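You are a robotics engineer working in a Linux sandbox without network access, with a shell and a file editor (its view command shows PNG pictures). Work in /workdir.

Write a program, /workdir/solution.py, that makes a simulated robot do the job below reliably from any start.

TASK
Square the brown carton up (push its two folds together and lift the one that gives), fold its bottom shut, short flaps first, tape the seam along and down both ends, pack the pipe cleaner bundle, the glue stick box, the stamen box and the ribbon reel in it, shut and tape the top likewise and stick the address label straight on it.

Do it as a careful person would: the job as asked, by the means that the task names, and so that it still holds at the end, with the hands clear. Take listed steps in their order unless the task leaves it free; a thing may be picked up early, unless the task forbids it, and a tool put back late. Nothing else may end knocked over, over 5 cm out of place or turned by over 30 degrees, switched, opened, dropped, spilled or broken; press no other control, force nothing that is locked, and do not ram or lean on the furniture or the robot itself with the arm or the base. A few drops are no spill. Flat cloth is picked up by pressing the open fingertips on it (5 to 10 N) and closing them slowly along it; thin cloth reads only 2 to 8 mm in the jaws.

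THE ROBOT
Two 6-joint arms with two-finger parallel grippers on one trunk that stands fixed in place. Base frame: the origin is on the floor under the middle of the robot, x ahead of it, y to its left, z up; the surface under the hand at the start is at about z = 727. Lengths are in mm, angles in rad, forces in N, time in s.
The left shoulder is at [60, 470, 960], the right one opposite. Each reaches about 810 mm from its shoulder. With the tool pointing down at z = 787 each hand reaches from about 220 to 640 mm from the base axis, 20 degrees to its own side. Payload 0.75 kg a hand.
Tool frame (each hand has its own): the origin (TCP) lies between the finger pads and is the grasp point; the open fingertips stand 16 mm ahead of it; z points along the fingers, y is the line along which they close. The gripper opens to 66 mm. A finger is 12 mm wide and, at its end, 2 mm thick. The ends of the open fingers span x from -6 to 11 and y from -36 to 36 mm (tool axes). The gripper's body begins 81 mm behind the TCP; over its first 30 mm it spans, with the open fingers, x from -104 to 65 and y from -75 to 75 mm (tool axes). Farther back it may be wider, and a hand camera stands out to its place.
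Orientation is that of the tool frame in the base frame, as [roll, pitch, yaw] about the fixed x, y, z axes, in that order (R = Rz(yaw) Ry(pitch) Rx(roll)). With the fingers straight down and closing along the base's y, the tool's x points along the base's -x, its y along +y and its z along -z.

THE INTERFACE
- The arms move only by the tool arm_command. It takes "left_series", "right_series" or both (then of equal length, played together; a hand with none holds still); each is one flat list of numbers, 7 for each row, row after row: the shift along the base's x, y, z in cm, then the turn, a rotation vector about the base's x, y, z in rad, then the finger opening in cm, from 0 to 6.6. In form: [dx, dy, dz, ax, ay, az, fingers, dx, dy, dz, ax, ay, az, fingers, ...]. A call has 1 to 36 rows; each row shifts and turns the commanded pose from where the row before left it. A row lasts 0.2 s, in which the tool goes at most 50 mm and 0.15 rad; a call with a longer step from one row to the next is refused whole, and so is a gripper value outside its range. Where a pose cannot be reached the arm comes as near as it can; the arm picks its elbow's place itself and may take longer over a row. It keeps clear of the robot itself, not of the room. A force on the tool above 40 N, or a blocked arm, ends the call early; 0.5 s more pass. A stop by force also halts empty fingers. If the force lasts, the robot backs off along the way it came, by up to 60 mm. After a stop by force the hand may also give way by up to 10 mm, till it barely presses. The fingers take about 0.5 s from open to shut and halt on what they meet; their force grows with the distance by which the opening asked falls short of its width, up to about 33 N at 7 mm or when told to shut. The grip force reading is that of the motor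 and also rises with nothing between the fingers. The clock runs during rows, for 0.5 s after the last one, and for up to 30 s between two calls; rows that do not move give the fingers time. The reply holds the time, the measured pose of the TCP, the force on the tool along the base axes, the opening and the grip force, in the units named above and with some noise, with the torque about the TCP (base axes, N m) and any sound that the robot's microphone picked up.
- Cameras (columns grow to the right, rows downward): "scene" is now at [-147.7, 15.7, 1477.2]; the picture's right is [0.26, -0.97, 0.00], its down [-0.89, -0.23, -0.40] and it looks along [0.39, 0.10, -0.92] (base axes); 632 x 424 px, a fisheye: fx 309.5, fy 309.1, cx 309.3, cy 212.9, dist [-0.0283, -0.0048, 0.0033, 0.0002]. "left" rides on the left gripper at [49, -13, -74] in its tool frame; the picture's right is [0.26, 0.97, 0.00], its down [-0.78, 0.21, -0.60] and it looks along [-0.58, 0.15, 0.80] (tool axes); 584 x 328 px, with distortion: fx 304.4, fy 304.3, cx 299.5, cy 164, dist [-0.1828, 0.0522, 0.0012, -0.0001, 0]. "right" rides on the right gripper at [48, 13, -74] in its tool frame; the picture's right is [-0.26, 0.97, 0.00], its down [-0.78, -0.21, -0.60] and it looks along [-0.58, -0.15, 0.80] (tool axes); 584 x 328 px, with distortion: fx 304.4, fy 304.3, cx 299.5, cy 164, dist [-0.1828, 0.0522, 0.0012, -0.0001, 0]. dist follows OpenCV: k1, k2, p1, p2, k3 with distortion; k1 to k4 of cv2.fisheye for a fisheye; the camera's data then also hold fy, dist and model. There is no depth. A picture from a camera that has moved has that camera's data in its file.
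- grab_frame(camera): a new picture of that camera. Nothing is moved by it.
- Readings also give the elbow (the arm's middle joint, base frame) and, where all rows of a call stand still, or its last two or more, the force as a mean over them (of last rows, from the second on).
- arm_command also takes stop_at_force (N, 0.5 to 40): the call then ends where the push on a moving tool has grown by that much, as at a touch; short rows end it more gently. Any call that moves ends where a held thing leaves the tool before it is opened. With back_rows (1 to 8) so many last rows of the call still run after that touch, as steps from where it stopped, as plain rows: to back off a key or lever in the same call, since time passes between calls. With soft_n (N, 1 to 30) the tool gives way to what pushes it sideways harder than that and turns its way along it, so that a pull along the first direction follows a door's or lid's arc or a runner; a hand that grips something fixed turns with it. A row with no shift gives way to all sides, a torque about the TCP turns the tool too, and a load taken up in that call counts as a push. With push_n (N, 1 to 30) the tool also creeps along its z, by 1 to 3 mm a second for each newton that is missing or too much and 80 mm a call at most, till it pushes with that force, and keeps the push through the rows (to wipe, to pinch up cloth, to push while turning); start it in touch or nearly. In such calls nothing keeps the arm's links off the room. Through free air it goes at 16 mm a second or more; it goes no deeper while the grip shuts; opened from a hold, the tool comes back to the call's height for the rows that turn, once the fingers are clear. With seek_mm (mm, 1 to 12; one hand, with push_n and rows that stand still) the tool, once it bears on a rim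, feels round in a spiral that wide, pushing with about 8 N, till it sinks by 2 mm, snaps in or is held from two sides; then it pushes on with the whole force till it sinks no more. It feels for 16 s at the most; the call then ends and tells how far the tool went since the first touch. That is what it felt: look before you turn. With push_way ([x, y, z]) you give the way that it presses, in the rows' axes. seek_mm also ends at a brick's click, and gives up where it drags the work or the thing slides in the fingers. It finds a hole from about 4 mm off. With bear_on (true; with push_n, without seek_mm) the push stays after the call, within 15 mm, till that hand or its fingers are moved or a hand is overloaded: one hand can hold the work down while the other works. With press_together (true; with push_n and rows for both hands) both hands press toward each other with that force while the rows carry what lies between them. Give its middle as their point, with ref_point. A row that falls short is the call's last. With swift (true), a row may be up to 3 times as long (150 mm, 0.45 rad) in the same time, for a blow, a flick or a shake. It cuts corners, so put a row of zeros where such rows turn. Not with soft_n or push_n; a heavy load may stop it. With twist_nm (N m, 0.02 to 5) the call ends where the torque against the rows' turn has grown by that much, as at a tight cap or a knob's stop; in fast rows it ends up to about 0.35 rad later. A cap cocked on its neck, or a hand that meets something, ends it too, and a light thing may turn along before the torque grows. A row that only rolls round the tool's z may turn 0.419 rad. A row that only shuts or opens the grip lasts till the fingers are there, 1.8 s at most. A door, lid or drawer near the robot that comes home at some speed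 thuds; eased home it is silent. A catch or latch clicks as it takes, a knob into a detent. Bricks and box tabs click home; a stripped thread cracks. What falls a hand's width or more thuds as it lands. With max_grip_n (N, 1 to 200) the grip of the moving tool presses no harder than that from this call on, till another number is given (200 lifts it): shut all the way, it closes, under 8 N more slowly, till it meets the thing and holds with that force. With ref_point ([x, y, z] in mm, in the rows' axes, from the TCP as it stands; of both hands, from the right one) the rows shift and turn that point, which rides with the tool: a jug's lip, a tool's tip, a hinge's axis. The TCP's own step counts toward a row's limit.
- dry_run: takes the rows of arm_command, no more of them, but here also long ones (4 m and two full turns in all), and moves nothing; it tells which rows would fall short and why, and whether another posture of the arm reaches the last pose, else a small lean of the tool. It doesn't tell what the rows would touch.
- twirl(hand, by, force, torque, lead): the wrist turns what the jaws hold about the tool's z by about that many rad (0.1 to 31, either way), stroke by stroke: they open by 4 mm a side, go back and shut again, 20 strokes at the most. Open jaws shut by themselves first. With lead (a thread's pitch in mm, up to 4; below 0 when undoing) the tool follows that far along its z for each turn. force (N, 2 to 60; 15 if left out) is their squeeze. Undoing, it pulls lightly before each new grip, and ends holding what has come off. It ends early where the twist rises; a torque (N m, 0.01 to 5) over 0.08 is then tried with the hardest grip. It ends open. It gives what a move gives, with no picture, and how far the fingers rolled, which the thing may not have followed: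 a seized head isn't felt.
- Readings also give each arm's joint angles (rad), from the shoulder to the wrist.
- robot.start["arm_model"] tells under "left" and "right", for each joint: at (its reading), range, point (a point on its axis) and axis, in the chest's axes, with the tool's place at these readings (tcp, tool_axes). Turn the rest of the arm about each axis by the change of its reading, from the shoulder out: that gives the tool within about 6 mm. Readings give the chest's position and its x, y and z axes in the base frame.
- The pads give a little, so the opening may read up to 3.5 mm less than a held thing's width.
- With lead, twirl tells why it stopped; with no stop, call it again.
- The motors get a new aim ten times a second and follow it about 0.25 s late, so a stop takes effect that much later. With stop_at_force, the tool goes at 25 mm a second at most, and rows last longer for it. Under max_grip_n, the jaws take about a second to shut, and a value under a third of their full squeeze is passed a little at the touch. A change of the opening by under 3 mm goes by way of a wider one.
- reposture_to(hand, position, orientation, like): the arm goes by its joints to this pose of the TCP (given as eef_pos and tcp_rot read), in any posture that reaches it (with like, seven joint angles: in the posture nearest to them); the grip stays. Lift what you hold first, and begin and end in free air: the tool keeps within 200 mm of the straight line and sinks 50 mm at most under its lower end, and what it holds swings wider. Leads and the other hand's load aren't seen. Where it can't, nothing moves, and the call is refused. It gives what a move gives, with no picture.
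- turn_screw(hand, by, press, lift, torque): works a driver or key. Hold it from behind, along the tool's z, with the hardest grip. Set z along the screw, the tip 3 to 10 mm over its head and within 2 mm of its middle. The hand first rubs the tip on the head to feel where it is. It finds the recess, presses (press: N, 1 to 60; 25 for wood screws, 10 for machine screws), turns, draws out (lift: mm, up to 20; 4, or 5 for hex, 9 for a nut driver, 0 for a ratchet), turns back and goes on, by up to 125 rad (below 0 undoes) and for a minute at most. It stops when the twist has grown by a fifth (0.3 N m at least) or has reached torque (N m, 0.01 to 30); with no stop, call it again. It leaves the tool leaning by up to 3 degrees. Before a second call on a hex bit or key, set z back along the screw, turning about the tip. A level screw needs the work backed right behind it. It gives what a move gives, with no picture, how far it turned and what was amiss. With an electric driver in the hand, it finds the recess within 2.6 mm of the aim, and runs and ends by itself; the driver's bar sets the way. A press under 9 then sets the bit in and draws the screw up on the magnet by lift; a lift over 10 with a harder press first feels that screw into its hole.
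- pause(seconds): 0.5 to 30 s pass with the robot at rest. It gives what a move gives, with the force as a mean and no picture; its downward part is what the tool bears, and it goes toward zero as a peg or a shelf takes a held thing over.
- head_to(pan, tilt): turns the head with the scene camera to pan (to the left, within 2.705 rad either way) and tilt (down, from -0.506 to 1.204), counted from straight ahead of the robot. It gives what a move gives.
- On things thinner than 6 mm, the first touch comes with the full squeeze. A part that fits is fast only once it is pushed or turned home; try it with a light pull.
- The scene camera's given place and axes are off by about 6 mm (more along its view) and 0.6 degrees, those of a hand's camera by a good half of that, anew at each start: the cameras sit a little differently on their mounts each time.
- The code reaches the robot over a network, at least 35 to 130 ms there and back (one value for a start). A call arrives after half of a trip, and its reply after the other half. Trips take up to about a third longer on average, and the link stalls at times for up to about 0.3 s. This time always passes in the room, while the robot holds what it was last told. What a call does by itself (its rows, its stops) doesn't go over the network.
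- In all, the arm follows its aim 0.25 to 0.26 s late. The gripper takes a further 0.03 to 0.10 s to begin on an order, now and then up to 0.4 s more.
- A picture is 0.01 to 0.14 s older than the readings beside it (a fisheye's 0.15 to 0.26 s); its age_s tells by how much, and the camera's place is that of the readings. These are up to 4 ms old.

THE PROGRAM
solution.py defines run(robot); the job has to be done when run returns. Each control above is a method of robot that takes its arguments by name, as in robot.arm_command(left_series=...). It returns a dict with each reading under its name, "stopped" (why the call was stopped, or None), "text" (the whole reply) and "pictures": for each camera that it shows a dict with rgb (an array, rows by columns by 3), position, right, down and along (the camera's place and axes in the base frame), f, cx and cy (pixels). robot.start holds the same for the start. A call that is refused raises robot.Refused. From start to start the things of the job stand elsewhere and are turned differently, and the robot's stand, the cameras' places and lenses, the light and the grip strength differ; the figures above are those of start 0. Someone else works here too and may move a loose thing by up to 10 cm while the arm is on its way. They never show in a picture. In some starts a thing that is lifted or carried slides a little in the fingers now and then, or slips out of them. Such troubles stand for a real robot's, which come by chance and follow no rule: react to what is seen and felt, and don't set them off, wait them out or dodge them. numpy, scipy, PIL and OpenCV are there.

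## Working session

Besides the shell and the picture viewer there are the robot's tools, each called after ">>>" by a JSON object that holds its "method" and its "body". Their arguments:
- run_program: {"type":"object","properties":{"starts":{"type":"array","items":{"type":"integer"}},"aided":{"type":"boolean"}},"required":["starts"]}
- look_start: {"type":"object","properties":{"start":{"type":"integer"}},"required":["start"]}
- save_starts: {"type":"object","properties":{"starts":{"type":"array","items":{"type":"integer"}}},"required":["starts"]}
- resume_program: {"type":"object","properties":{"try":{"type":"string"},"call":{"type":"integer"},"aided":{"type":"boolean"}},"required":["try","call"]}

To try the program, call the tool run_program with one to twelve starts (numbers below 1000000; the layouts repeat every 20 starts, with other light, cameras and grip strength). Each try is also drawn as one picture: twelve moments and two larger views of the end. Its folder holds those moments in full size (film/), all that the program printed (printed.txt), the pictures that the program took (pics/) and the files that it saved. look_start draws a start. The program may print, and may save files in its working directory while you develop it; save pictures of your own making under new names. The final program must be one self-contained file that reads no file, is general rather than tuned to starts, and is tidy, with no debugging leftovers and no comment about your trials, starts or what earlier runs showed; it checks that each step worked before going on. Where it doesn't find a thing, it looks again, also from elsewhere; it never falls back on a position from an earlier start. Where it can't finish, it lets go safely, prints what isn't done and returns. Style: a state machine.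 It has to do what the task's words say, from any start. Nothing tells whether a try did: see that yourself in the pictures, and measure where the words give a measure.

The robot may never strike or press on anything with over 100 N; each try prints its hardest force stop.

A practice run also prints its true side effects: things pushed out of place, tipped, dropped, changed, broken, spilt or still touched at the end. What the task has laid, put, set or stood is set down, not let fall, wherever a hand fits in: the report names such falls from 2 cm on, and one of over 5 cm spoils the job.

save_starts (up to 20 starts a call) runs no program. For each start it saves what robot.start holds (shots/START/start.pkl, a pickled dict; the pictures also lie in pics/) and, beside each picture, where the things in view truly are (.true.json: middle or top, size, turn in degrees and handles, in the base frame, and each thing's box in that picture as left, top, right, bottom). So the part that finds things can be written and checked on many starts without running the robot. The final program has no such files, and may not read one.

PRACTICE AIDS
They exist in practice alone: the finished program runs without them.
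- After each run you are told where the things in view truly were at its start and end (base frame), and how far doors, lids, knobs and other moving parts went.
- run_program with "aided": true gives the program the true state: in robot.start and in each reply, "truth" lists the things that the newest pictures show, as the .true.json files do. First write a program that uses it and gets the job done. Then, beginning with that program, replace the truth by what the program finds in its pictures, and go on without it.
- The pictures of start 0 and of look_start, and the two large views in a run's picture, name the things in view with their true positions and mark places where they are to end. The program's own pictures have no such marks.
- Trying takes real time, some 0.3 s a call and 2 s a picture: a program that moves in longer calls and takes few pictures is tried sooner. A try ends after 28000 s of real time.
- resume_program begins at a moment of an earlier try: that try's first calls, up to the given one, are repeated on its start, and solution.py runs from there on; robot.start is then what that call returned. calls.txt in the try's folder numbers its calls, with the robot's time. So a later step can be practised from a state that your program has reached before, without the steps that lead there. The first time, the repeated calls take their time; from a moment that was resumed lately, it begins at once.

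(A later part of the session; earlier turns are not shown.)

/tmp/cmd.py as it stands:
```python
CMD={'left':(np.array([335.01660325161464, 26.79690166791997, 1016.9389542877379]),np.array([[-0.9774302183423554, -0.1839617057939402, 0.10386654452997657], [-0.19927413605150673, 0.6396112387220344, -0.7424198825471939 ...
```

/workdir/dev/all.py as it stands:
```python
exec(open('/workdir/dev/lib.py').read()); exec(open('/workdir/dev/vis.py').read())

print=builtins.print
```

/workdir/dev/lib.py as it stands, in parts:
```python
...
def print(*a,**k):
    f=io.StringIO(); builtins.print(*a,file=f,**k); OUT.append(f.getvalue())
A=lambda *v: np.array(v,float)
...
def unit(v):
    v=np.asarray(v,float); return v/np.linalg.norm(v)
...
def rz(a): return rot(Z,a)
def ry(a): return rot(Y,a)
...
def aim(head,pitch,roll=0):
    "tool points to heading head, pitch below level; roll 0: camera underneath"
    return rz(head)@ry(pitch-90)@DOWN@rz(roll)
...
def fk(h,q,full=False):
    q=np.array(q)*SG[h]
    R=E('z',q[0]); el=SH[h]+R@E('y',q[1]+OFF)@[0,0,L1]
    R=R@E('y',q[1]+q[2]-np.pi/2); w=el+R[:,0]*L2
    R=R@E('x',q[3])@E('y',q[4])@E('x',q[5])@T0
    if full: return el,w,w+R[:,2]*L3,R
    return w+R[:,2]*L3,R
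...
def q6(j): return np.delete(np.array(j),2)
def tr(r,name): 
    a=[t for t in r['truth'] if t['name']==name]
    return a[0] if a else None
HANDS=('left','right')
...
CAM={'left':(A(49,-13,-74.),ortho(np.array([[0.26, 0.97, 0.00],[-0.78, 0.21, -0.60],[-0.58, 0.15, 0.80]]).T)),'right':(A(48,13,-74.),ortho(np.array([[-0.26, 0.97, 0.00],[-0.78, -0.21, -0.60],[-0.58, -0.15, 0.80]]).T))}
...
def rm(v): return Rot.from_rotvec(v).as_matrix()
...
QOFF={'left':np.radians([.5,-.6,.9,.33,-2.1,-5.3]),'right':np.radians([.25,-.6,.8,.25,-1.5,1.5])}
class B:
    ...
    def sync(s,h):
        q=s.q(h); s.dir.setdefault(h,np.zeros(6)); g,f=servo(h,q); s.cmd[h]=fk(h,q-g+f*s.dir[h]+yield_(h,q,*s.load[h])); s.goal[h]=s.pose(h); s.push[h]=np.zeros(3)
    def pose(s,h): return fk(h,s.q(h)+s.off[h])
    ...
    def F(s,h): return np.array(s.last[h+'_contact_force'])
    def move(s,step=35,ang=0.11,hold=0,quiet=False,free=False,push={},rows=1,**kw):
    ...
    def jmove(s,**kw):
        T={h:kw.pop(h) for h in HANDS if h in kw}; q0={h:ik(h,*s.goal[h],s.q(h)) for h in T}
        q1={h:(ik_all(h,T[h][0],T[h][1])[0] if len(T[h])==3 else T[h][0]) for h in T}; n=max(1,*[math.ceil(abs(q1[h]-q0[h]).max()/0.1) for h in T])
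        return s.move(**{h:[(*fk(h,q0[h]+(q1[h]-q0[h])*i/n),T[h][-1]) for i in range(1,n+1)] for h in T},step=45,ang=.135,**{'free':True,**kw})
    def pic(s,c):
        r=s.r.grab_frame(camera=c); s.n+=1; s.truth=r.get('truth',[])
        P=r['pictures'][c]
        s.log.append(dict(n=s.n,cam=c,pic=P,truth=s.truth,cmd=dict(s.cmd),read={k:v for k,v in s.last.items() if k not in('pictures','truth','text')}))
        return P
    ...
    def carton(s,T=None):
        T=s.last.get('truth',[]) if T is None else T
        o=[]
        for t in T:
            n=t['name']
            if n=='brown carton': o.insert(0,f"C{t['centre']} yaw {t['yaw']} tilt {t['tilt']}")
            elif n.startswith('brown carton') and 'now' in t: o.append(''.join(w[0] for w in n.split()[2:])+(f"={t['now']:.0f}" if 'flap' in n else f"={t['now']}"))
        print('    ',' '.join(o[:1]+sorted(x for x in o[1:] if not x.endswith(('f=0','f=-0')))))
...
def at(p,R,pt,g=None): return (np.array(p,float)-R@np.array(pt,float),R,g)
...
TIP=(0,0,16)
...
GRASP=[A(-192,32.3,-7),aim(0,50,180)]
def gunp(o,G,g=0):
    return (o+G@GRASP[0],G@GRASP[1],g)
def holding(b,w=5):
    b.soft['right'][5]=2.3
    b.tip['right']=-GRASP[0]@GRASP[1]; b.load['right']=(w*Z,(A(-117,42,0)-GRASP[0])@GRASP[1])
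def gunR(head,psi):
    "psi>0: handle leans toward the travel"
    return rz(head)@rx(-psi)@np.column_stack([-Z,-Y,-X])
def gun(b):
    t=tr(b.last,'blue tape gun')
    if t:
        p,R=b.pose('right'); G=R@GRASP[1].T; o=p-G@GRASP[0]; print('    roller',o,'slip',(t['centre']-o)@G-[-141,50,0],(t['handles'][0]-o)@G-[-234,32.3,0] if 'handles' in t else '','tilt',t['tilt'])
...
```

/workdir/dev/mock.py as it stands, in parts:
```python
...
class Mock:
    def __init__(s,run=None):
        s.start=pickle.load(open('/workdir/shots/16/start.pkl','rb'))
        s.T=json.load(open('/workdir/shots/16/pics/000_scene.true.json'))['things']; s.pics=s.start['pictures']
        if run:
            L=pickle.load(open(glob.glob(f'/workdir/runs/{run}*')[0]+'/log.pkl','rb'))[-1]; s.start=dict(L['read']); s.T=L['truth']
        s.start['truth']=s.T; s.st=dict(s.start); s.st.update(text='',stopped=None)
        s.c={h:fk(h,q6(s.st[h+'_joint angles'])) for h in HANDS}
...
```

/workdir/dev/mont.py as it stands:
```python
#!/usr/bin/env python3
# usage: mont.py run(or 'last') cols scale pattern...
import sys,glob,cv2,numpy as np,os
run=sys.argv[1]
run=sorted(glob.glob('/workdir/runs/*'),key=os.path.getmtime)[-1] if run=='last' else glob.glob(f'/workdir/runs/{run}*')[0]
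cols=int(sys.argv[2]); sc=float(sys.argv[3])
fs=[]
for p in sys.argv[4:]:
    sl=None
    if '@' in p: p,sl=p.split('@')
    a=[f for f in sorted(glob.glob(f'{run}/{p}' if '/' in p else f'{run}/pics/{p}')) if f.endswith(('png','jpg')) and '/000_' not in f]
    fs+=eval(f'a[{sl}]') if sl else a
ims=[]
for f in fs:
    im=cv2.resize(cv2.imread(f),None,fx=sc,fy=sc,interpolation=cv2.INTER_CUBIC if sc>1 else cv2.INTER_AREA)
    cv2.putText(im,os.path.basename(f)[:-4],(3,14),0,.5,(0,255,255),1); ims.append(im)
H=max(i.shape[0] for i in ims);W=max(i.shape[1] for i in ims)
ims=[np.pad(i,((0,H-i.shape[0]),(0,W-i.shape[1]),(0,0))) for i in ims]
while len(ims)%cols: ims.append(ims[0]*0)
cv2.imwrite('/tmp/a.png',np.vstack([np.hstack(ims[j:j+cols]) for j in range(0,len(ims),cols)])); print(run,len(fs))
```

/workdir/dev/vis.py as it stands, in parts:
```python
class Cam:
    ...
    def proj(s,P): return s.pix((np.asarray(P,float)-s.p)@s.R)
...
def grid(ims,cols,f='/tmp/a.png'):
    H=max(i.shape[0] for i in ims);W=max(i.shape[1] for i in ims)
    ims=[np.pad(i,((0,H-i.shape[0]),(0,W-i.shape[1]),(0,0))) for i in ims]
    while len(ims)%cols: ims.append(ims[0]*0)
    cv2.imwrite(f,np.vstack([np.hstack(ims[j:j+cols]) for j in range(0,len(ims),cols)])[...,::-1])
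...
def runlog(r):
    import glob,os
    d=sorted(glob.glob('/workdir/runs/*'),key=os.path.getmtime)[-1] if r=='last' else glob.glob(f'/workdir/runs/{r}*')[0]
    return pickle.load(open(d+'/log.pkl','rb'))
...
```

```bash
cd /workdir; dev/pr | sed 's/ *roller \[[^]]*\]//'; python3 dev/mont.py last 2 1.0 '*.png@-4:'
```

```text
#3 155s r [ 412.9 -535.2  743.9] e [-1.7  1.6 -3.1] [ 0.5  0.2 -0. ] F [-3  1  3] w 21.8
 slip [ 2.4 -1.9  3.1] [ 1.2 -2.1  3. ] tilt 0
 slip [ 2.5 -3.8 -0.3] [ 1.9 -3.4  4.5] tilt 47
#5 160s r [ 464.2 -529.4  950.6] e [-1.  -1.  -4.2] [ 0.   0.3 -0.3] F [ 1  0 -6] w 21.8
 slip [ 3.5 -3.7 -2.5] [ 3.6 -2.1  8.8] tilt 53
 slip [4.3 1.9 1.7] [ 4.7  1.4 13.5] tilt 96
 slip [5.  1.2 1. ] [ 5.3  1.2 13.1] tilt 96
#9 171s l [335.7 -97.1 924.3] e [-0.1  4.   1.3] [0.6 0.1 0.4] F [-1 -1 21] w 65.0
     C[326.0, -205.0, 853.0] yaw -47.0 tilt 90 bbf=90 bw=90.1 fbf=90 ftf=2 lbf=90 lw=89.9 rbf=90
[  4.4 -10.5  -4.2][  -1.  -104.6  -45.4] slip [3.4 7.5 1.2] [ 6.3 -3.  12. ] tilt 95
   TEXT ['heard: rip']
[ 1.1 -5.8 -7.7][  -2.9 -103.5   -4.6] slip [2.5 7.8 1.2] [ 5.9 -3.5 12. ] tilt 95
   TEXT ['heard: rip']
[ 1.5 -5.6 -7.2][   0.1 -101.8   12.1] slip [2.9 7.5 1.2] [ 6.3 -4.3 11.9] tilt 95
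[ 4.3 -4.6 -2.7][  -6.  -125.8   -9.2] slip [5.5 3.5 0.8] [ 6.  -0.6 12.1] tilt 97
   TEXT ['heard: rip']
[  5.3 -10.9  -3.2][-10.8 -75.5  -2.5] slip [ 1.  13.9  1.9] [ 6.5 -4.6  7.6] tilt 84
#21 193s l [411.  -87.4 925.5] e [-0.9 -0.7  8.5] [-0.4  1.8  1.1] F [-1  3 26] w 0.0
     C[316.0, -88.0, 853.0] yaw -45.0 tilt 90 bbf=90 bw=90.5 fbf=51 ftf=1 lbf=90 lw=89.5 rbf=90 rw=89.5
[-5.5 -6.2 -4.6][ -2.3 106.2  -3.5] slip [ 2.7  5.  15. ] [ 4.7  1.4 -2.7] tilt 77
   TEXT ['heard: snap']
[-5.  -6.  -2.8][ -0.6 111.9  -5.7] slip [ 2.4  4.3 19. ] [ 4.8  4.  -4.7] tilt 76
[ 1.4  0.8 -1.5][-1.7 75.5 13.8] slip [ 2.8  1.8 20.5] [ 5.6  4.3 -3.5] tilt 74
[-2.1  0.1  0.6][ -4.1  71.2 -18.3] slip [ 1.3  1.8 23.2] [ 5.   4.9 -7.5] tilt 73
     C[275.0, 20.0, 851.0] yaw -90.0 tilt 90 bbf=90 bw=92.6 fbf=53 lbf=90 lw=87.4 rbf=90 rw=87.4
[ 5.1  5.3 -4.5][  0.6  80.4 -41.5] slip [-0.8  0.7 24.2] [ 5.   3.7 -8.3] tilt 68
[ 4.9  3.5 -3.3][  2.   82.  -44.5] slip [-0.1  1.3 23.2] [ 5.1  3.  -9.1] tilt 67
[-1.5 -1.3  2. ][  2.6  83.4 -56.8] slip [-2.2  0.4 24.9] [  3.6   2.7 -10. ] tilt 66
[-4.7 -4.3 -5.6][  0.7 143.6 -67. ] slip [-1.5  0.8 25.1] [  4.4   2.6 -10.9] tilt 67
[-5.1  2.  -8. ][   6.3 -106.9   82.8] slip [ 0.6  1.4 27.9] [ 6.2  3.  -8.3] tilt 68
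     C[277.0, 42.0, 851.0] yaw -99.0 tilt 90 bbf=90 bw=92.6 fbf=53 lbf=90 lw=87.4 rbf=90 rw=87.4
/workdir/runs/028_start16 4
```

View /tmp/a.png

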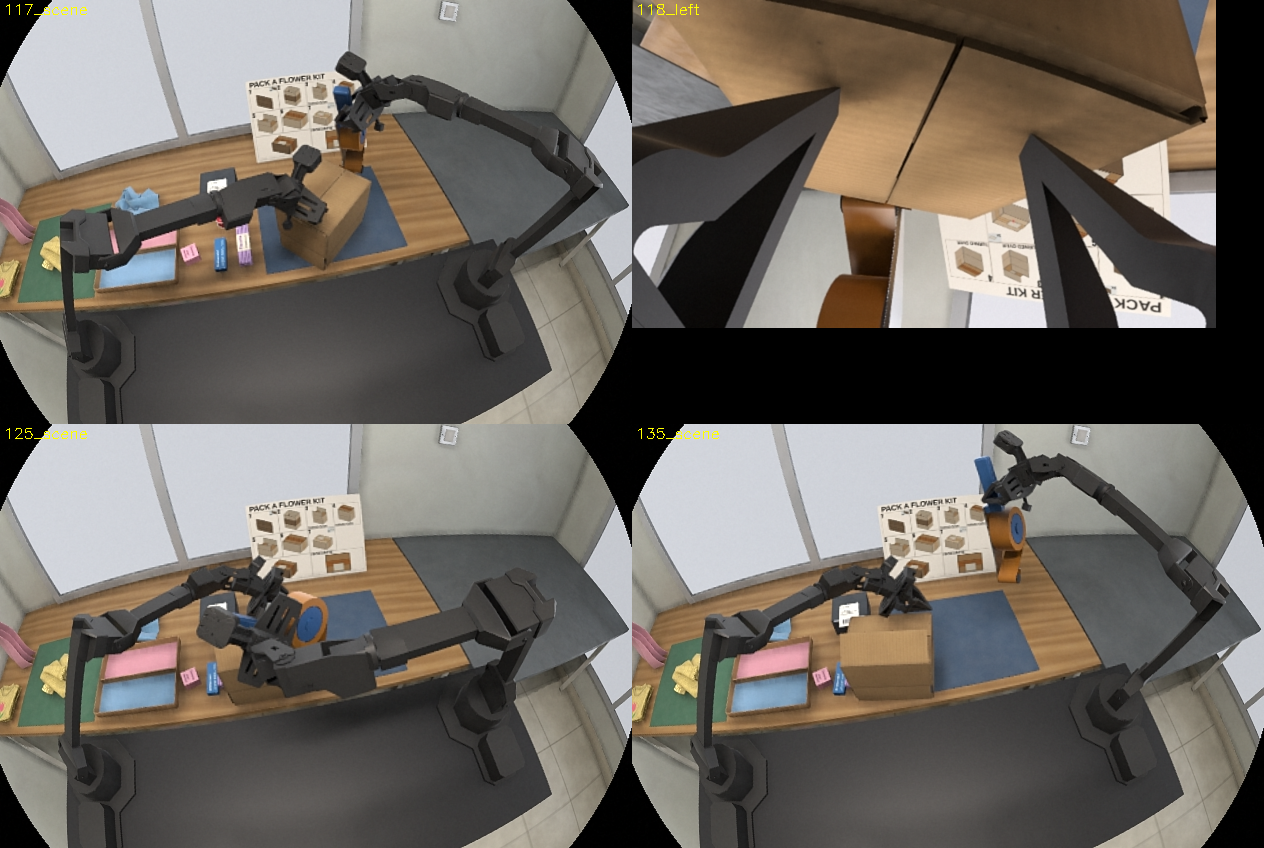

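```bash
cd /workdir
cat >> dev/lib.py <<'E'
def true_gun(b):
    t=tr(b.last,'blue tape gun'); p,R=b.pose('right'); G=R@GRASP[1].T
    if not t or 'MOCK' in globals(): return p-G@GRASP[0],G
    c,h=np.array(t['centre']),np.array(t['handles'][0]); v=np.cross(G@unit([93,17.7,0]),unit(c-h)); G=rm(v)@G
    return (c+h)/2-G@A(-187.5,41.15,0),G
def refit(b):
    o,G=true_gun(b); p,R=b.pose('right'); GRASP[:]=[(p-o)@G,G.T@R]; holding(b)
E
cat > dev/e2.py <<'E'
def main(b):
    W=A(382.5,-152,853); H=43; M=rz(H); refit(b); b.sync('right'); b.grip={'left':66,'right':0}
    c=W+Z*52.8
    g=lambda y,z,psi:gunp(c+M@A(0,y,z),gunR(H,psi))
    RL=M@aim(-90,55,0); hold=lambda y,z:at(c+M@A(0,y,z),RL,TIP,66)
    b.goal['left']=hold(60,4)[:2]; b.cmd=CMD; b.push['left']=-12*Z
    def st(F=None,**k):
        b.move(quiet=True,**k,**({} if F is None else {'push':{'right':M@F}})); o,G=true_gun(b); print(b.n,'F',b.F('right')@M,'roller',(o-c)@M,'tilt',(tr(b.last,'blue tape gun')or{}).get('tilt'))
        return (o-c)@M
    st(right=g(-135,-52,0))
    st(4*Y,right=g(-121,-52,0),step=4,hold=2)
    st(4*Y,right=g(-121,-8,0),step=6)
    st(0*Y,right=g(-121,2,0),step=3,rows=5)
    st(right=[g(-118,20,0),g(-100,20,0)],step=4)
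    st(right=g(-100,12.5,0),step=3)
    st(-8*Z,right=g(-100,12.5,0),rows=4)
    if st(right=g(-70,12.5,5),step=6)[2]<8: return
    st(right=g(0,12.5,10),step=8); b.pic('left')
    R2=aim(-100,35,-90); side=lambda z:at(c+M@A(55,20,z),R2,TIP,0)
    b.move(left=hold(60,40),push={'left':0*Z},step=12,quiet=True)
    b.move(left=at(c+M@A(70,70,50),RL,TIP,0),quiet=True); b.jmove(left=side(40),quiet=True); b.move(left=side(2),step=8,push={'left':-12*Z}); b.carton()
    st(-8*Z,right=g(50,12.5,25),step=8)
    st(-8*Z,right=g(98,12.5,40),step=8)
    st(0*Z,right=g(105,12.5,45),rows=4)
    st(right=[g(124,12.5,50),g(124,-8,55)],step=4)
    st(-4*Y,right=g(121,-10,55),rows=4)
    st(-4*Y,right=g(121,-52,55),step=5); b.carton()
    for psi in(35,20):
        st(-3*Y,right=g(121+(35-psi)*.4,-52,psi),step=6)
    st(-2*Y,right=g(127,-70,20),step=6)
    st(0*Y,right=g(150,-70,20),step=6)
    st(right=[g(160,-40,10),g(160,60,0),g(-130,80,0)],step=20); b.carton(); b.pic('scene')
E
sed -i "s/rb'))\[-1\]/rb'))[int(__import__('os').environ.get('I',-1))]/" dev/mk dev/mock.py; I=0 dev/mk 028; sed -n 79,82p runs/028*/calls.txt
```

```text
mock ok
101 218.1 s arm_command
102 223.3 s arm_command
103 223.3 s grab_frame
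79 169.3 s arm_command
80 171.3 s arm_command
81 171.3 s grab_frame
82 173.3 s arm_command
```

>>> {"method": "resume_program", "body": {"try": "028_start16", "call": 80, "aided": true}}

```text
start 16: the program ran to its end; ended at 186 s after 8 calls; force stops 0; side effects: post carton back bottom is still touched; post carton front bottom is still touched; post gun is still touched; picture: runs/029_start16/film.png
truly, at the start (base frame, mm): brown carton middle [433.0, -105.0, 729.0], turned -90.0 degrees; pipe cleaner bundle middle [383.0, 82.0, 737.0], turned 0.0 degrees; brown carton inside top [388.0, -105.0, 805.0], turned -90.0 degrees; glue stick box middle [363.0, 155.0, 734.0], turned -2.0 degrees; stamen box middle [376.0, 247.0, 739.0], turned -163.0 degrees; ribbon reel middle [488.0, 140.0, 737.0], turned 92.0 degrees; address label middle [556.0, 145.0, 800.0], turned -90.0 degrees; brown carton front bottom flap middle [344.0, -105.0, 729.0], turned to 0.0 degrees (shut 90.0, open 0.0); brown carton back bottom flap middle [344.0, -255.0, 738.0], turned to 0.0 degrees (shut 90.0, open 0.0); brown carton left bottom flap middle [348.0, -75.0, 735.0], turned to 0.0 degrees (shut 90.0, open 0.0); brown carton back wall middle [433.0, -255.0, 738.0], turned to 178.0 degrees (shut 90.0, open 0.0); brown carton left wall middle [433.0, -75.0, 735.0], turned to 2.0 degrees (shut 90.0, open 0.0); brown carton front top flap middle [522.0, -105.0, 729.0], turned to 0.0 degrees (shut 90.0, open 0.0); brown carton back top flap middle [522.0, -255.0, 738.0], turned to 0.0 degrees (shut 90.0, open 0.0); brown carton left top flap middle [518.0, -75.0, 735.0], turned to 0.0 degrees (shut 90.0, open 0.0); label feeder middle [594.0, 145.0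, 762.0], turned -90.0 degrees
truly, at the end (base frame, mm): brown carton middle [326.0, -205.0, 853.0], turned -47.0 degrees; pipe cleaner bundle middle [383.0, 83.0, 737.0], turned 0.0 degrees; brown carton inside top [382.0, -153.0, 898.0], turned -47.0 degrees; glue stick box middle [363.0, 155.0, 734.0], turned -2.0 degrees; stamen box middle [376.0, 247.0, 739.0], turned -163.0 degrees; ribbon reel middle [488.0, 140.0, 737.0], turned 92.0 degrees; address label middle [556.0, 145.0, 800.0], turned -90.0 degrees; brown carton left bottom flap middle [335.0, -103.0, 900.0], turned to 90.0 degrees (shut 90.0, open 0.0); brown carton left wall middle [309.0, -75.0, 853.0], turned to 90.0 degrees (shut 90.0, open 0.0); brown carton back bottom flap middle [410.0, -127.0, 904.0], turned to 90.3 degrees (shut 90.0, open 0.0); blue tape gun middle [472.0, -250.0, 1061.0], turned -50.0 degrees; brown carton front bottom flap middle [354.0, -179.0, 904.0], turned to 90.3 degrees (shut 90.0, open 0.0); brown carton back wall middle [438.0, -101.0, 853.0], turned to 90.0 degrees (shut 90.0, open 0.0); brown carton right bottom flap middle [429.0, -203.0, 900.0], turned to 90.0 degrees (shut 90.0, open 0.0); brown carton left top flap middle [309.0, -75.0, 768.0], turned to 0.0 degrees (shut 90.0, open 0.0); brown carton front top flap middle [327.0, -204.0, 765.0], turned to 2.5 degrees (shut 90.0, open 0.0)
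truly, parts that move: brown carton front bottom flap turns from 90 (shut) to 0 (open) degrees: 0 at the start, 0 to 90.3 on the way, 90.3 at the end; brown carton back bottom flap turns from 90 (shut) to 0 (open) degrees: 0 at the start, 0 to 90.3 on the way, 90.3 at the end; brown carton left bottom flap turns from 90 (shut) to 0 (open) degrees: 0 at the start, 0 to 90 on the way, 90 at the end; brown carton back wall turns from 90 (shut) to 0 (open) degrees: 178 at the start, 90 to 178 on the way, 90 at the end; brown carton left wall turns from 90 (shut) to 0 (open) degrees: 2 at the start, 2 to 90 on the way, 90 at the end; brown carton front top flap turns from 90 (shut) to 0 (open) degrees: 0 at the start, 0 to 2.5 on the way, 2.5 at the end; brown carton back top flap turns from 90 (shut) to 0 (open) degrees: 0 at the start, -0.6 to 0 on the way, -0.6 at the end; brown carton left top flap turns from 90 (shut) to 0 (open) degrees: 0 at the start, 0 to 0 on the way, 0 at the end
```

```bash
cd /workdir; dev/pr; python3 dev/mont.py last 2 1.0 '*.png@-2:'
```

```text
1 F [ 6.  -2.1 -3.2] roller [   8.6 -137.1  -50. ] tilt 91
2 F [ 5.4 -7.5 -3.6] roller [   4.5 -120.7  -52.4] tilt 91
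   TEXT ['heard: rip, rip']
3 F [ 1.1 -4.6 -7.6] roller [   2.7 -121.   -11.7] tilt 90
4 F [ 0.6  0.  -8. ] roller [   4.4 -125.9   -0.6] tilt 91
5 F [ 6.7 -2.5 -1. ] roller [   8.4 -109.4   19.9] tilt 91
6 F [ 7.  -2.2 -2.1] roller [   8.1 -108.4   12.3] tilt 91
7 F [ 4.7 -2.7 -0.5] roller [  -1.1 -112.9    5.8] tilt 90
   TEXT ['heard: rip']
8 F [ 5.5 -5.8  2. ] roller [  -5.2 -110.9    7.3] tilt 89Traceback (most recent call last):
  File "/workdir/dev/mont.py", line 17, in <module>
    H=max(i.shape[0] for i in ims);W=max(i.shape[1] for i in ims)
ValueError: max() iterable argument is empty
```

View /tmp/a.png

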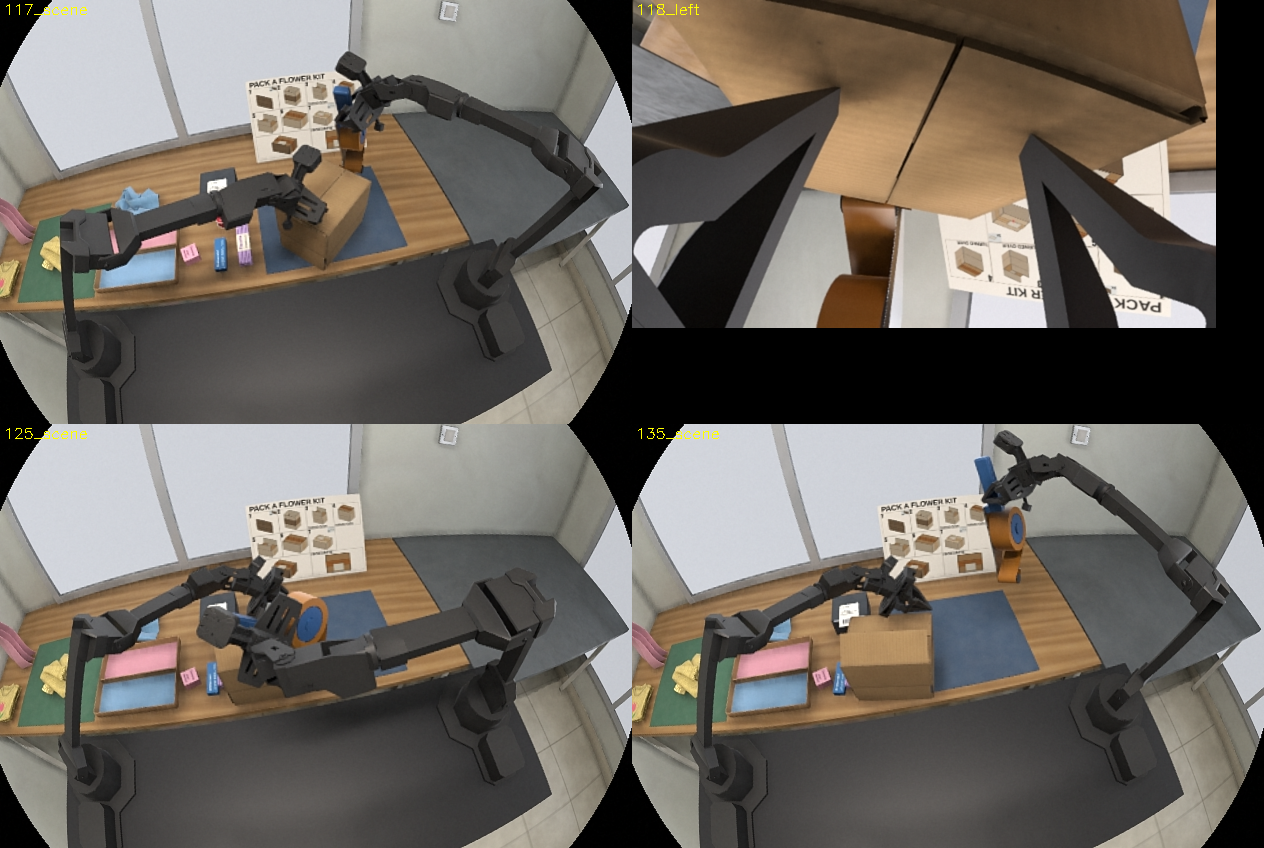

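```bash
cd /workdir && python3 - <<'E'
s=open('/workdir/dev/e2.py').read()
i=s.index("    st(0*Y,right=g(-121,2,0)"); j=s.index("    st(right=g(0,12.5,10)")
s=s[:i]+"""    st(2*Y,right=g(-121,2,0),step=3,rows=3)
    st(right=[g(-118,18,0),g(-95,18,0)],step=4)
    st(right=g(-92,12.5,0),step=3)
    st(2*Y-8*Z,right=g(-90,12.5,0),rows=4)
    if st(right=g(-60,12.5,5),step=6)[1]<-100: return
"""+s[j:]
s=s.replace("st(-8*Z,right=g(50","st(right=g(50").replace("st(-8*Z,right=g(98","st(right=g(98").replace("st(0*Z,right=g(105","st(1*Y,right=g(105")
open('/workdir/dev/e2.py','w').write(s)
E
I=0 dev/mk 028 | head -1; rm /tmp/a.png
```

```text
mock ok
```

>>> {"method": "resume_program", "body": {"try": "028_start16", "call": 80, "aided": true}}

```text
start 16: the program ran to its end; ended at 224 s after 26 calls; force stops 0; side effects: post carton back bottom is still touched; post gun is still touched; picture: runs/030_start16/film.png
truly, at the start (base frame, mm): brown carton middle [433.0, -105.0, 729.0], turned -90.0 degrees; pipe cleaner bundle middle [383.0, 82.0, 737.0], turned 0.0 degrees; brown carton inside top [388.0, -105.0, 805.0], turned -90.0 degrees; glue stick box middle [363.0, 155.0, 734.0], turned -2.0 degrees; stamen box middle [376.0, 247.0, 739.0], turned -163.0 degrees; ribbon reel middle [488.0, 140.0, 737.0], turned 92.0 degrees; address label middle [556.0, 145.0, 800.0], turned -90.0 degrees; brown carton front bottom flap middle [344.0, -105.0, 729.0], turned to 0.0 degrees (shut 90.0, open 0.0); brown carton back bottom flap middle [344.0, -255.0, 738.0], turned to 0.0 degrees (shut 90.0, open 0.0); brown carton left bottom flap middle [348.0, -75.0, 735.0], turned to 0.0 degrees (shut 90.0, open 0.0); brown carton back wall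 middle [433.0, -255.0, 738.0], turned to 178.0 degrees (shut 90.0, open 0.0); brown carton left wall middle [433.0, -75.0, 735.0], turned to 2.0 degrees (shut 90.0, open 0.0); brown carton front top flap middle [522.0, -105.0, 729.0], turned to 0.0 degrees (shut 90.0, open 0.0); brown carton back top flap middle [522.0, -255.0, 738.0], turned to 0.0 degrees (shut 90.0, open 0.0); brown carton left top flap middle [518.0, -75.0, 735.0], turned to 0.0 degrees (shut 90.0, open 0.0); label feeder middle [594.0, 145.0, 762.0], turned -90.0 degrees
truly, at the end (base frame, mm): brown carton middle [327.0, -206.0, 853.0], turned -47.0 degrees; pipe cleaner bundle middle [383.0, 83.0, 737.0], turned 0.0 degrees; brown carton inside top [383.0, -154.0, 898.0], turned -47.0 degrees; glue stick box middle [363.0, 155.0, 734.0], turned -2.0 degrees; stamen box middle [376.0, 247.0, 739.0], turned -163.0 degrees; ribbon reel middle [488.0, 140.0, 737.0], turned 92.0 degrees; address label middle [556.0, 145.0, 800.0], turned -90.0 degrees; brown carton back bottom flap middle [411.0, -127.0, 904.0], turned to 90.3 degrees (shut 90.0, open 0.0); brown carton back wall middle [439.0, -101.0, 853.0], turned to 90.1 degrees (shut 90.0, open 0.0); brown carton left bottom flap middle [336.0, -104.0, 900.0], turned to 90.0 degrees (shut 90.0, open 0.0); blue tape gun middle [508.0, -284.0, 1127.0], turned 105.0 degrees; brown carton front bottom flap middle [355.0, -180.0, 904.0], turned to 90.2 degrees (shut 90.0, open 0.0); brown carton left wall middle [310.0, -76.0, 853.0], turned to 89.9 degrees (shut 90.0, open 0.0); brown carton right wall middle [456.0, -232.0, 853.0], turned to 89.9 degrees (shut 90.0, open 0.0); brown carton left top flap middle [310.0, -76.0, 768.0], turned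 to 0.0 degrees (shut 90.0, open 0.0); brown carton front top flap middle [328.0, -205.0, 765.0], turned to 1.8 degrees (shut 90.0, open 0.0)
truly, parts that move: brown carton front bottom flap turns from 90 (shut) to 0 (open) degrees: 0 at the start, 0 to 90.3 on the way, 90.2 at the end; brown carton back bottom flap turns from 90 (shut) to 0 (open) degrees: 0 at the start, 0 to 90.3 on the way, 90.3 at the end; brown carton left bottom flap turns from 90 (shut) to 0 (open) degrees: 0 at the start, 0 to 90 on the way, 90 at the end; brown carton back wall turns from 90 (shut) to 0 (open) degrees: 178 at the start, 90 to 178 on the way, 90.1 at the end; brown carton left wall turns from 90 (shut) to 0 (open) degrees: 2 at the start, 2 to 89.9 on the way, 89.9 at the end; brown carton front top flap turns from 90 (shut) to 0 (open) degrees: 0 at the start, 0 to 2.5 on the way, 1.8 at the end; brown carton back top flap turns from 90 (shut) to 0 (open) degrees: 0 at the start, 0 to 0 on the way, 0 at the end; brown carton left top flap turns from 90 (shut) to 0 (open) degrees: 0 at the start, 0 to 0 on the way, 0 at the end
```

```bash
cd /workdir; dev/pr; python3 dev/mont.py last 2 1.0 '*.png@-2:'
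```

```text
1 F [ 6.  -2.1 -3.2] roller [   8.6 -137.1  -50. ] tilt 91
2 F [ 5.4 -7.5 -3.6] roller [   4.5 -120.7  -52.4] tilt 91
   TEXT ['heard: rip, rip']
3 F [ 1.2 -4.6 -7.6] roller [   2.7 -121.   -11.7] tilt 90
4 F [ 0.3 -1.3 -7.9] roller [   5.9 -121.2    0.1] tilt 90
5 F [ 6.7 -2.2 -1.1] roller [  8.5 -81.1  18.8] tilt 91
6 F [ 6.9 -2.4 -2.2] roller [  8.6 -78.3  13.8] tilt 91
   TEXT ['heard: rip']
7 F [ 4.8 -1.5  4.1] roller [  5.6 -77.9  12.5] tilt 90
   TEXT ['heard: rip']
8 F [ 4.7 -2.2  5.5] roller [  2.4 -48.   12.6] tilt 90
   TEXT ['heard: rip, rip']
9 F [-4.7 -1.1  0.9] roller [ 1.7 12.6 12.7] tilt 90
#14 195s l [410.7 -84.3 914.4] e [-0.6  2.7 -2.6] [ 0.1  1.  -0.1] F [-3  6 17] w 0.0
     C[326.0, -205.0, 853.0] yaw -47.0 tilt 90 bbf=90 bw=90.1 fbf=90 ftf=2 lbf=90 lw=89.9 rbf=90 rw=89.9
   TEXT ['heard: rip, rip']
15 F [-4.1 -3.2  2.3] roller [ 4.  67.4 12.2] tilt 91
   TEXT ['heard: rip, rip']
16 F [-4.8 -3.8 -5.9] roller [ -4.1 135.4  -9.4] tilt 91
17 F [-4.2 -5.7 -5.6] roller [ -5.9 107.9  17. ] tilt 88
18 F [-3.8 -4.4 -4.8] roller [ -6.4 126.6  -1.9] tilt 88
   TEXT ['heard: rip']
19 F [ 5.9 12.6 -0.8] roller [ -8.7 120.5  -0.4] tilt 88
   TEXT ['heard: rip']
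20 F [ 1.3  6.1 -1.1] roller [-23.  120.5 -47.9] tilt 87
     C[327.0, -206.0, 853.0] yaw -47.0 tilt 90 bbf=90 bw=90.1 fbf=90 ftf=2 lbf=90 lw=89.9 rbf=90 rw=89.9
   TEXT ['heard: snap']
21 F [ 4.1  9.1 -2.6] roller [-26.2 127.3 -50.4] tilt 85
22 F [4.9 8.7 0.3] roller [-23.7 138.3 -43.4] tilt 84
23 F [-0.   7.1  5.6] roller [-19.9 151.8 -54.7] tilt 85
24 F [-4.8 -3.8 -5.3] roller [  4.  158.2 -67.1] tilt 91
25 F [-4.   2.6 -6.9] roller [   4.2 -126.6   82.5] tilt 91
     C[327.0, -206.0, 853.0] yaw -47.0 tilt 90 bbf=90 bw=90.1 fbf=90 ftf=2 lbf=90 lw=89.9 rbf=90 rw=89.9
/workdir/runs/030_start16 2
```

View /tmp/a.png

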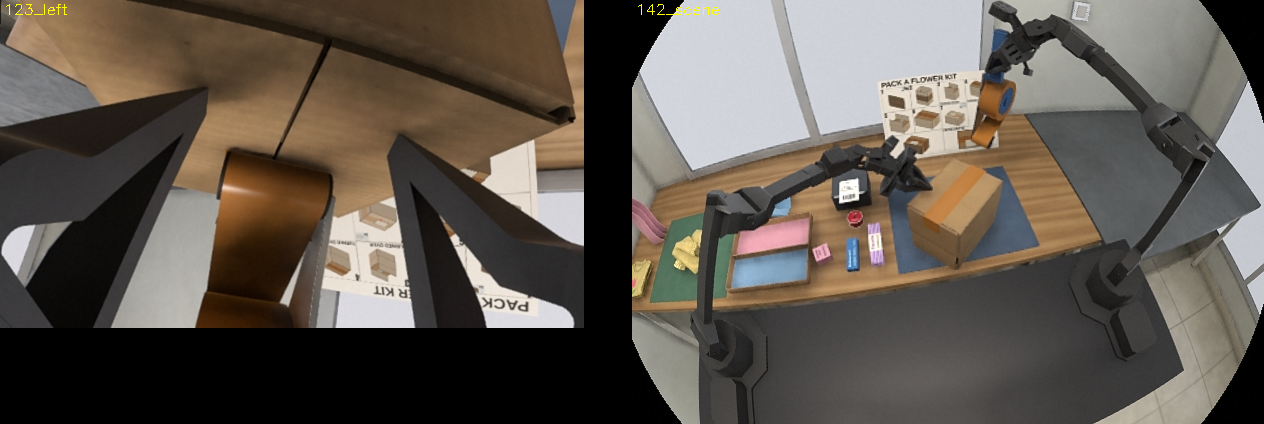

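```bash
cd /workdir && cp dev/e2.py dev/ok_tape.py
python3 - <<'E'
import cv2,glob,numpy as np
d='/workdir/runs/030_start16/'
cv2.imwrite('/tmp/a.png',cv2.resize(cv2.imread(d+f'pics/142_scene.png')[150:275,260:385],None,fx=4,fy=4,interpolation=cv2.INTER_CUBIC))
E
```

```text
(no output)
```

View /tmp/a.png

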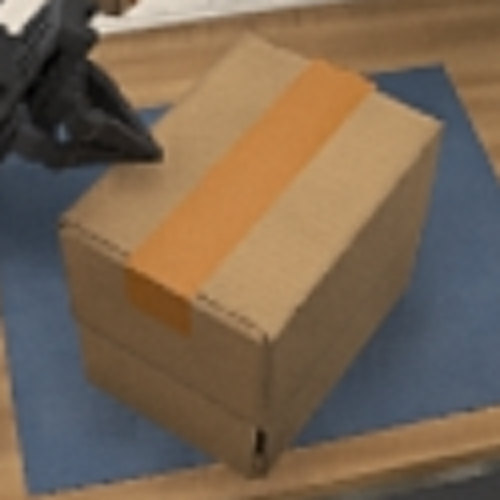

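```bash
cd /workdir && grep -l "" runs/0*/solution.py | head -0; for r in 005 006 007_start16 008 009 010; do echo $r $(ls runs/$r*/pics | grep png | grep -v 000_ | tr '\n' ' '); done; python3 dev/mont.py 004 2 0.8 '*left.png@-4:'
```

```text
005 003_scene.png 007_left.png 008_right.png 014_right.png 020_scene.png 026_scene.png 028_scene.png 032_scene.png 034_scene.png
006 003_scene.png 009_left.png 010_right.png 016_right.png 022_scene.png 028_scene.png 030_scene.png 034_scene.png 036_scene.png
007_start16 003_scene.png 006_scene.png 009_scene.png 012_scene.png 015_right.png 018_right.png 020_right.png 022_right.png 024_right.png 027_right.png 029_right.png 031_right.png 034_right.png 036_right.png 039_right.png 041_right.png 043_right.png 046_right.png 048_right.png 050_right.png 053_right.png 055_right.png 059_right.png 061_right.png 064_right.png 066_right.png 072_left.png 074_left.png 076_left.png 079_left.png 081_left.png 083_left.png 086_left.png 088_left.png 090_left.png 092_left.png 095_left.png 097_left.png 099_left.png 102_left.png 104_left.png 107_left.png 109_left.png 112_left.png 114_left.png 116_left.png 119_left.png 121_left.png 125_left.png 127_left.png 129_left.png 130_right.png 133_left.png 134_right.png
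008
009 007_left.png 008_right.png 014_right.png 019_scene.png 025_scene.png 030_scene.png 035_scene.png 040_scene.png
010 007_left.png 008_right.png 019_scene.png 027_left.png 028_right.png 039_scene.png 047_left.png 048_right.png 058_scene.png
/workdir/runs/004_start12 4
```

View /tmp/a.png

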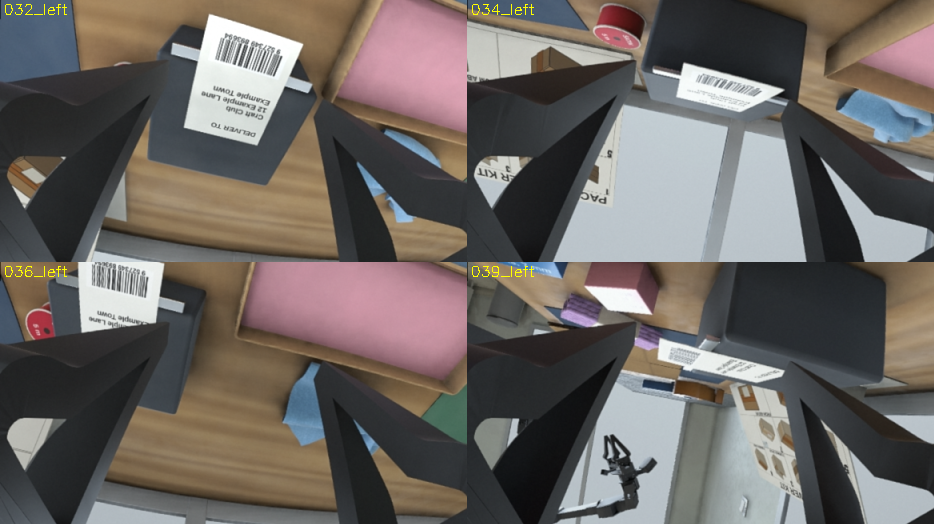

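```bash
cd /workdir && cat > /tmp/t.py <<'E'
exec(open('/workdir/dev/all.py').read())
L=runlog('007_start16')[-4:]; ims=[]
for l in L:
    h=l['cam']; o='left' if h=='right' else 'right'; c=Cam(l['pic'])
    p,R=fk(h,q6(l['read'][h+'_joint angles'])+QOFF[h]); c.p=p+R@CAM[h][0]; c.R=R@CAM[h][1]
    p,R=fk(o,q6(l['read'][o+'_joint angles'])+QOFF[o]); v=(c.p-p)@R; print(v,l['read'][o+'_grip_width'])
    ax=1 if abs(v[0])>abs(v[1]) else 0
    us=np.arange(-130,130,.5); zs=np.arange(-170,30,.5); U,Zs=np.meshgrid(us,zs)
    P=p+U[...,None]*R[:,ax]+Zs[...,None]*R[:,2]; uv=c.proj(P).astype(np.float32); im=cv2.remap(c.rgb,uv[...,0],uv[...,1],cv2.INTER_CUBIC)
    im=(255*(im/255.)**.6).astype(np.uint8)
    for u in range(-100,101,50): cv2.line(im,((u+130)*2,0),((u+130)*2,400),(255,0,0),1)
    for z in range(-150,1,50): cv2.line(im,(0,(z+170)*2),(520,(z+170)*2),(255,0,0),1)
    ims.append(im)
grid(ims,2)
E
python3 /tmp/t.py
```

```text
[-318.5   18.6    0.7] 0.0
[-241.4    7.8  160.9] 66.1
[-211.7  237.6    0.6] 30.1
[-226.9  -21.4  143.3] 66.1
```

View /tmp/a.png

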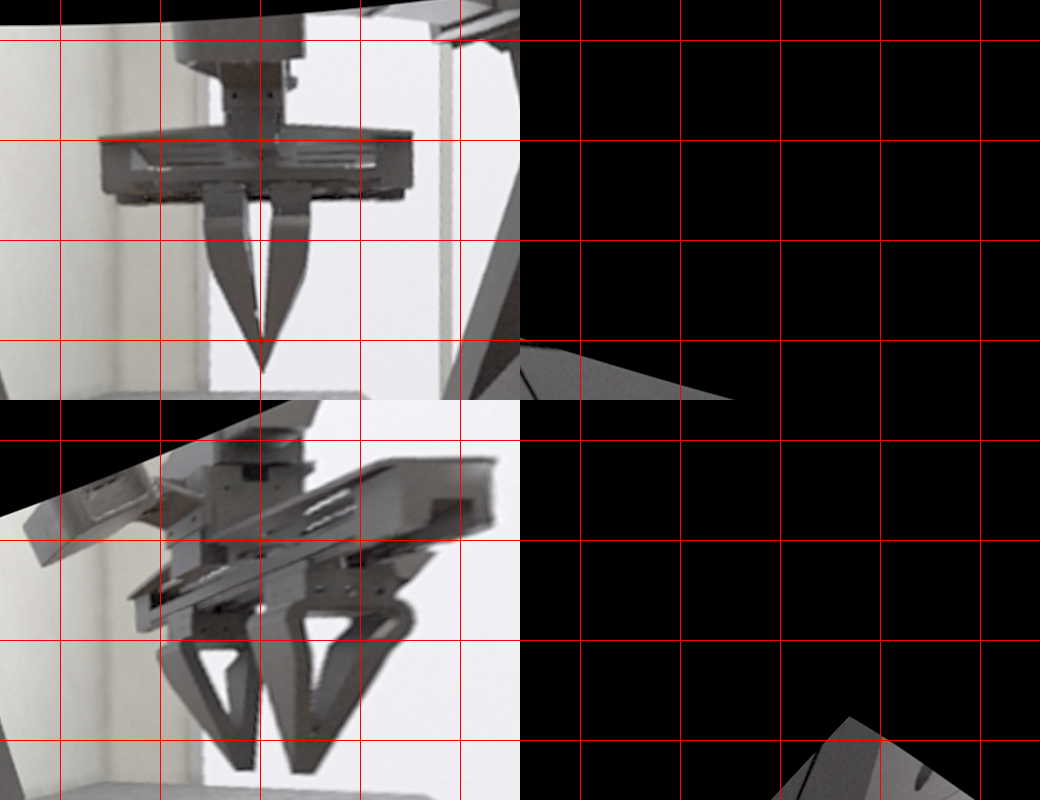

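```bash
cd /workdir
cat > dev/e2.py <<'E'
def main(b):
    holding(b); b.cmd=CMD; b.grip={'left':0,'right':0}; b.push['left']=-12*Z
    G=rz(9.4); o=A(609.3,-537.3,754)
    b.move(left=(b.goal['left'][0]+Z*60,None,66),push={'left':0*Z},quiet=True)
    b.jmove(right=gunp(o+Z*80,G@ry(45)),quiet=True); b.move(right=gunp(o+Z*45,G),step=15,quiet=True); gun(b)
    b.load['right']=(2*Z,b.load['right'][1]); b.move(right=gunp(o,G),step=5); gun(b)
    b.move(right=gunp(o,G,50),hold=3,quiet=True); b.load['right']=(0*Z,0*Z); b.soft['right'][:]=1; b.tip['right']=A(*TIP)
    b.move(right=gunp(o+Z*130,G,50),quiet=True); print(tr(b.last,'blue tape gun'))
    def both(c,gap,yw,pitch=50,phi=0,dz=0):
        M=rz(yw)@ry(phi)
        return dict(left=at(c+M@A(0,108.8+6*math.sin(math.radians(abs(pitch)))+gap,dz),M@aim(-90,pitch,0),TIP,66),right=at(c+M@A(0,-108.8-6*math.sin(math.radians(abs(pitch)))-gap,dz),M@aim(90,pitch,0),TIP,66))
    def seq(L): return {h:[d[h] for d in L] for h in HANDS}
    c=A(383,-154,853); W=A(385,-150,853)
    b.move(right=(b.goal['right'][0]+Z*150,None,66),quiet=True)
    b.jmove(**both(c+Z*110,50,43),quiet=True); b.move(**both(c,30,43),quiet=True); b.move(**both(c,-2,43),step=8,quiet=True)
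    b.move(**seq([both(c+(W-c)*k,-2,43*(1-k),50-30*k*k,0,-8*k) for k in np.linspace(0,1,9)[1:]]),step=10,quiet=True); b.carton()
    b.move(**both(W,-1,0,20,0,-8),push={'left':-4*Y,'right':4*Y},rows=4); b.carton()
    b.move(**both(W+Z*45,-1,0,20,0,-8),step=12,quiet=True); b.carton()
    for ks in((15,30,45,60,75,90),(105,120,135,150,165,180)):
        b.move(**seq([both(W+Z*45,-1,0,20*math.cos(math.radians(p))**3,p,-8) for p in ks])); b.carton()
    U=A(385,-150,780)
    b.move(**both(U+Z*20,-1,0,-20,180,-8),step=15,quiet=True); b.move(**both(U,-1,0,-20,180,-8),step=5); b.carton()
    b.move(**both(U,-1,0,-20,180,-8),push={h:0*Y for h in HANDS},rows=4,quiet=True)
    b.move(**seq([both(U,30,0,-20,180,-8),both(U+Z*200,60,0,-20,180,-8)]),step=20,quiet=True); b.carton(); b.pic('scene')
    def lf(h,a,r=55,o=4):
        s=-1 if h=='left' else 1; t=math.radians(a)
        return at(U+A(s*(76.7+r*math.sin(t)-o*math.cos(t)),-s*25,51+r*math.cos(t)+o*math.sin(t)),(aim(-100,45,-90) if s<0 else aim(80,45,90)),TIP,0)
    b.jmove(**{h:lf(h,-10,110) for h in HANDS},quiet=True)
    b.move(**{h:lf(h,-15,60) for h in HANDS},step=12,quiet=True)
    for a in((0,20,40),(60,80),(100,),(115,)):
        t=math.radians(a[-1]); b.move(**{h:[lf(h,x) for x in a] for h in HANDS},step=8,push={h:4*A(s*math.cos(t),0,-math.sin(t)) for h,s in(('left',-1),('right',1))}); b.carton()
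    b.pic('scene')
    b.move(**{h:[lf(h,x) for x in(90,70,50,30,10)]+[lf(h,0,130)] for h in HANDS},step=12,push={h:0*Z for h in HANDS},quiet=True); b.carton(); b.pic('scene')
E
dev/mk 030
```

```text
mock ok
104 218.4 s arm_command
105 223.8 s arm_command
106 223.8 s grab_frame
```

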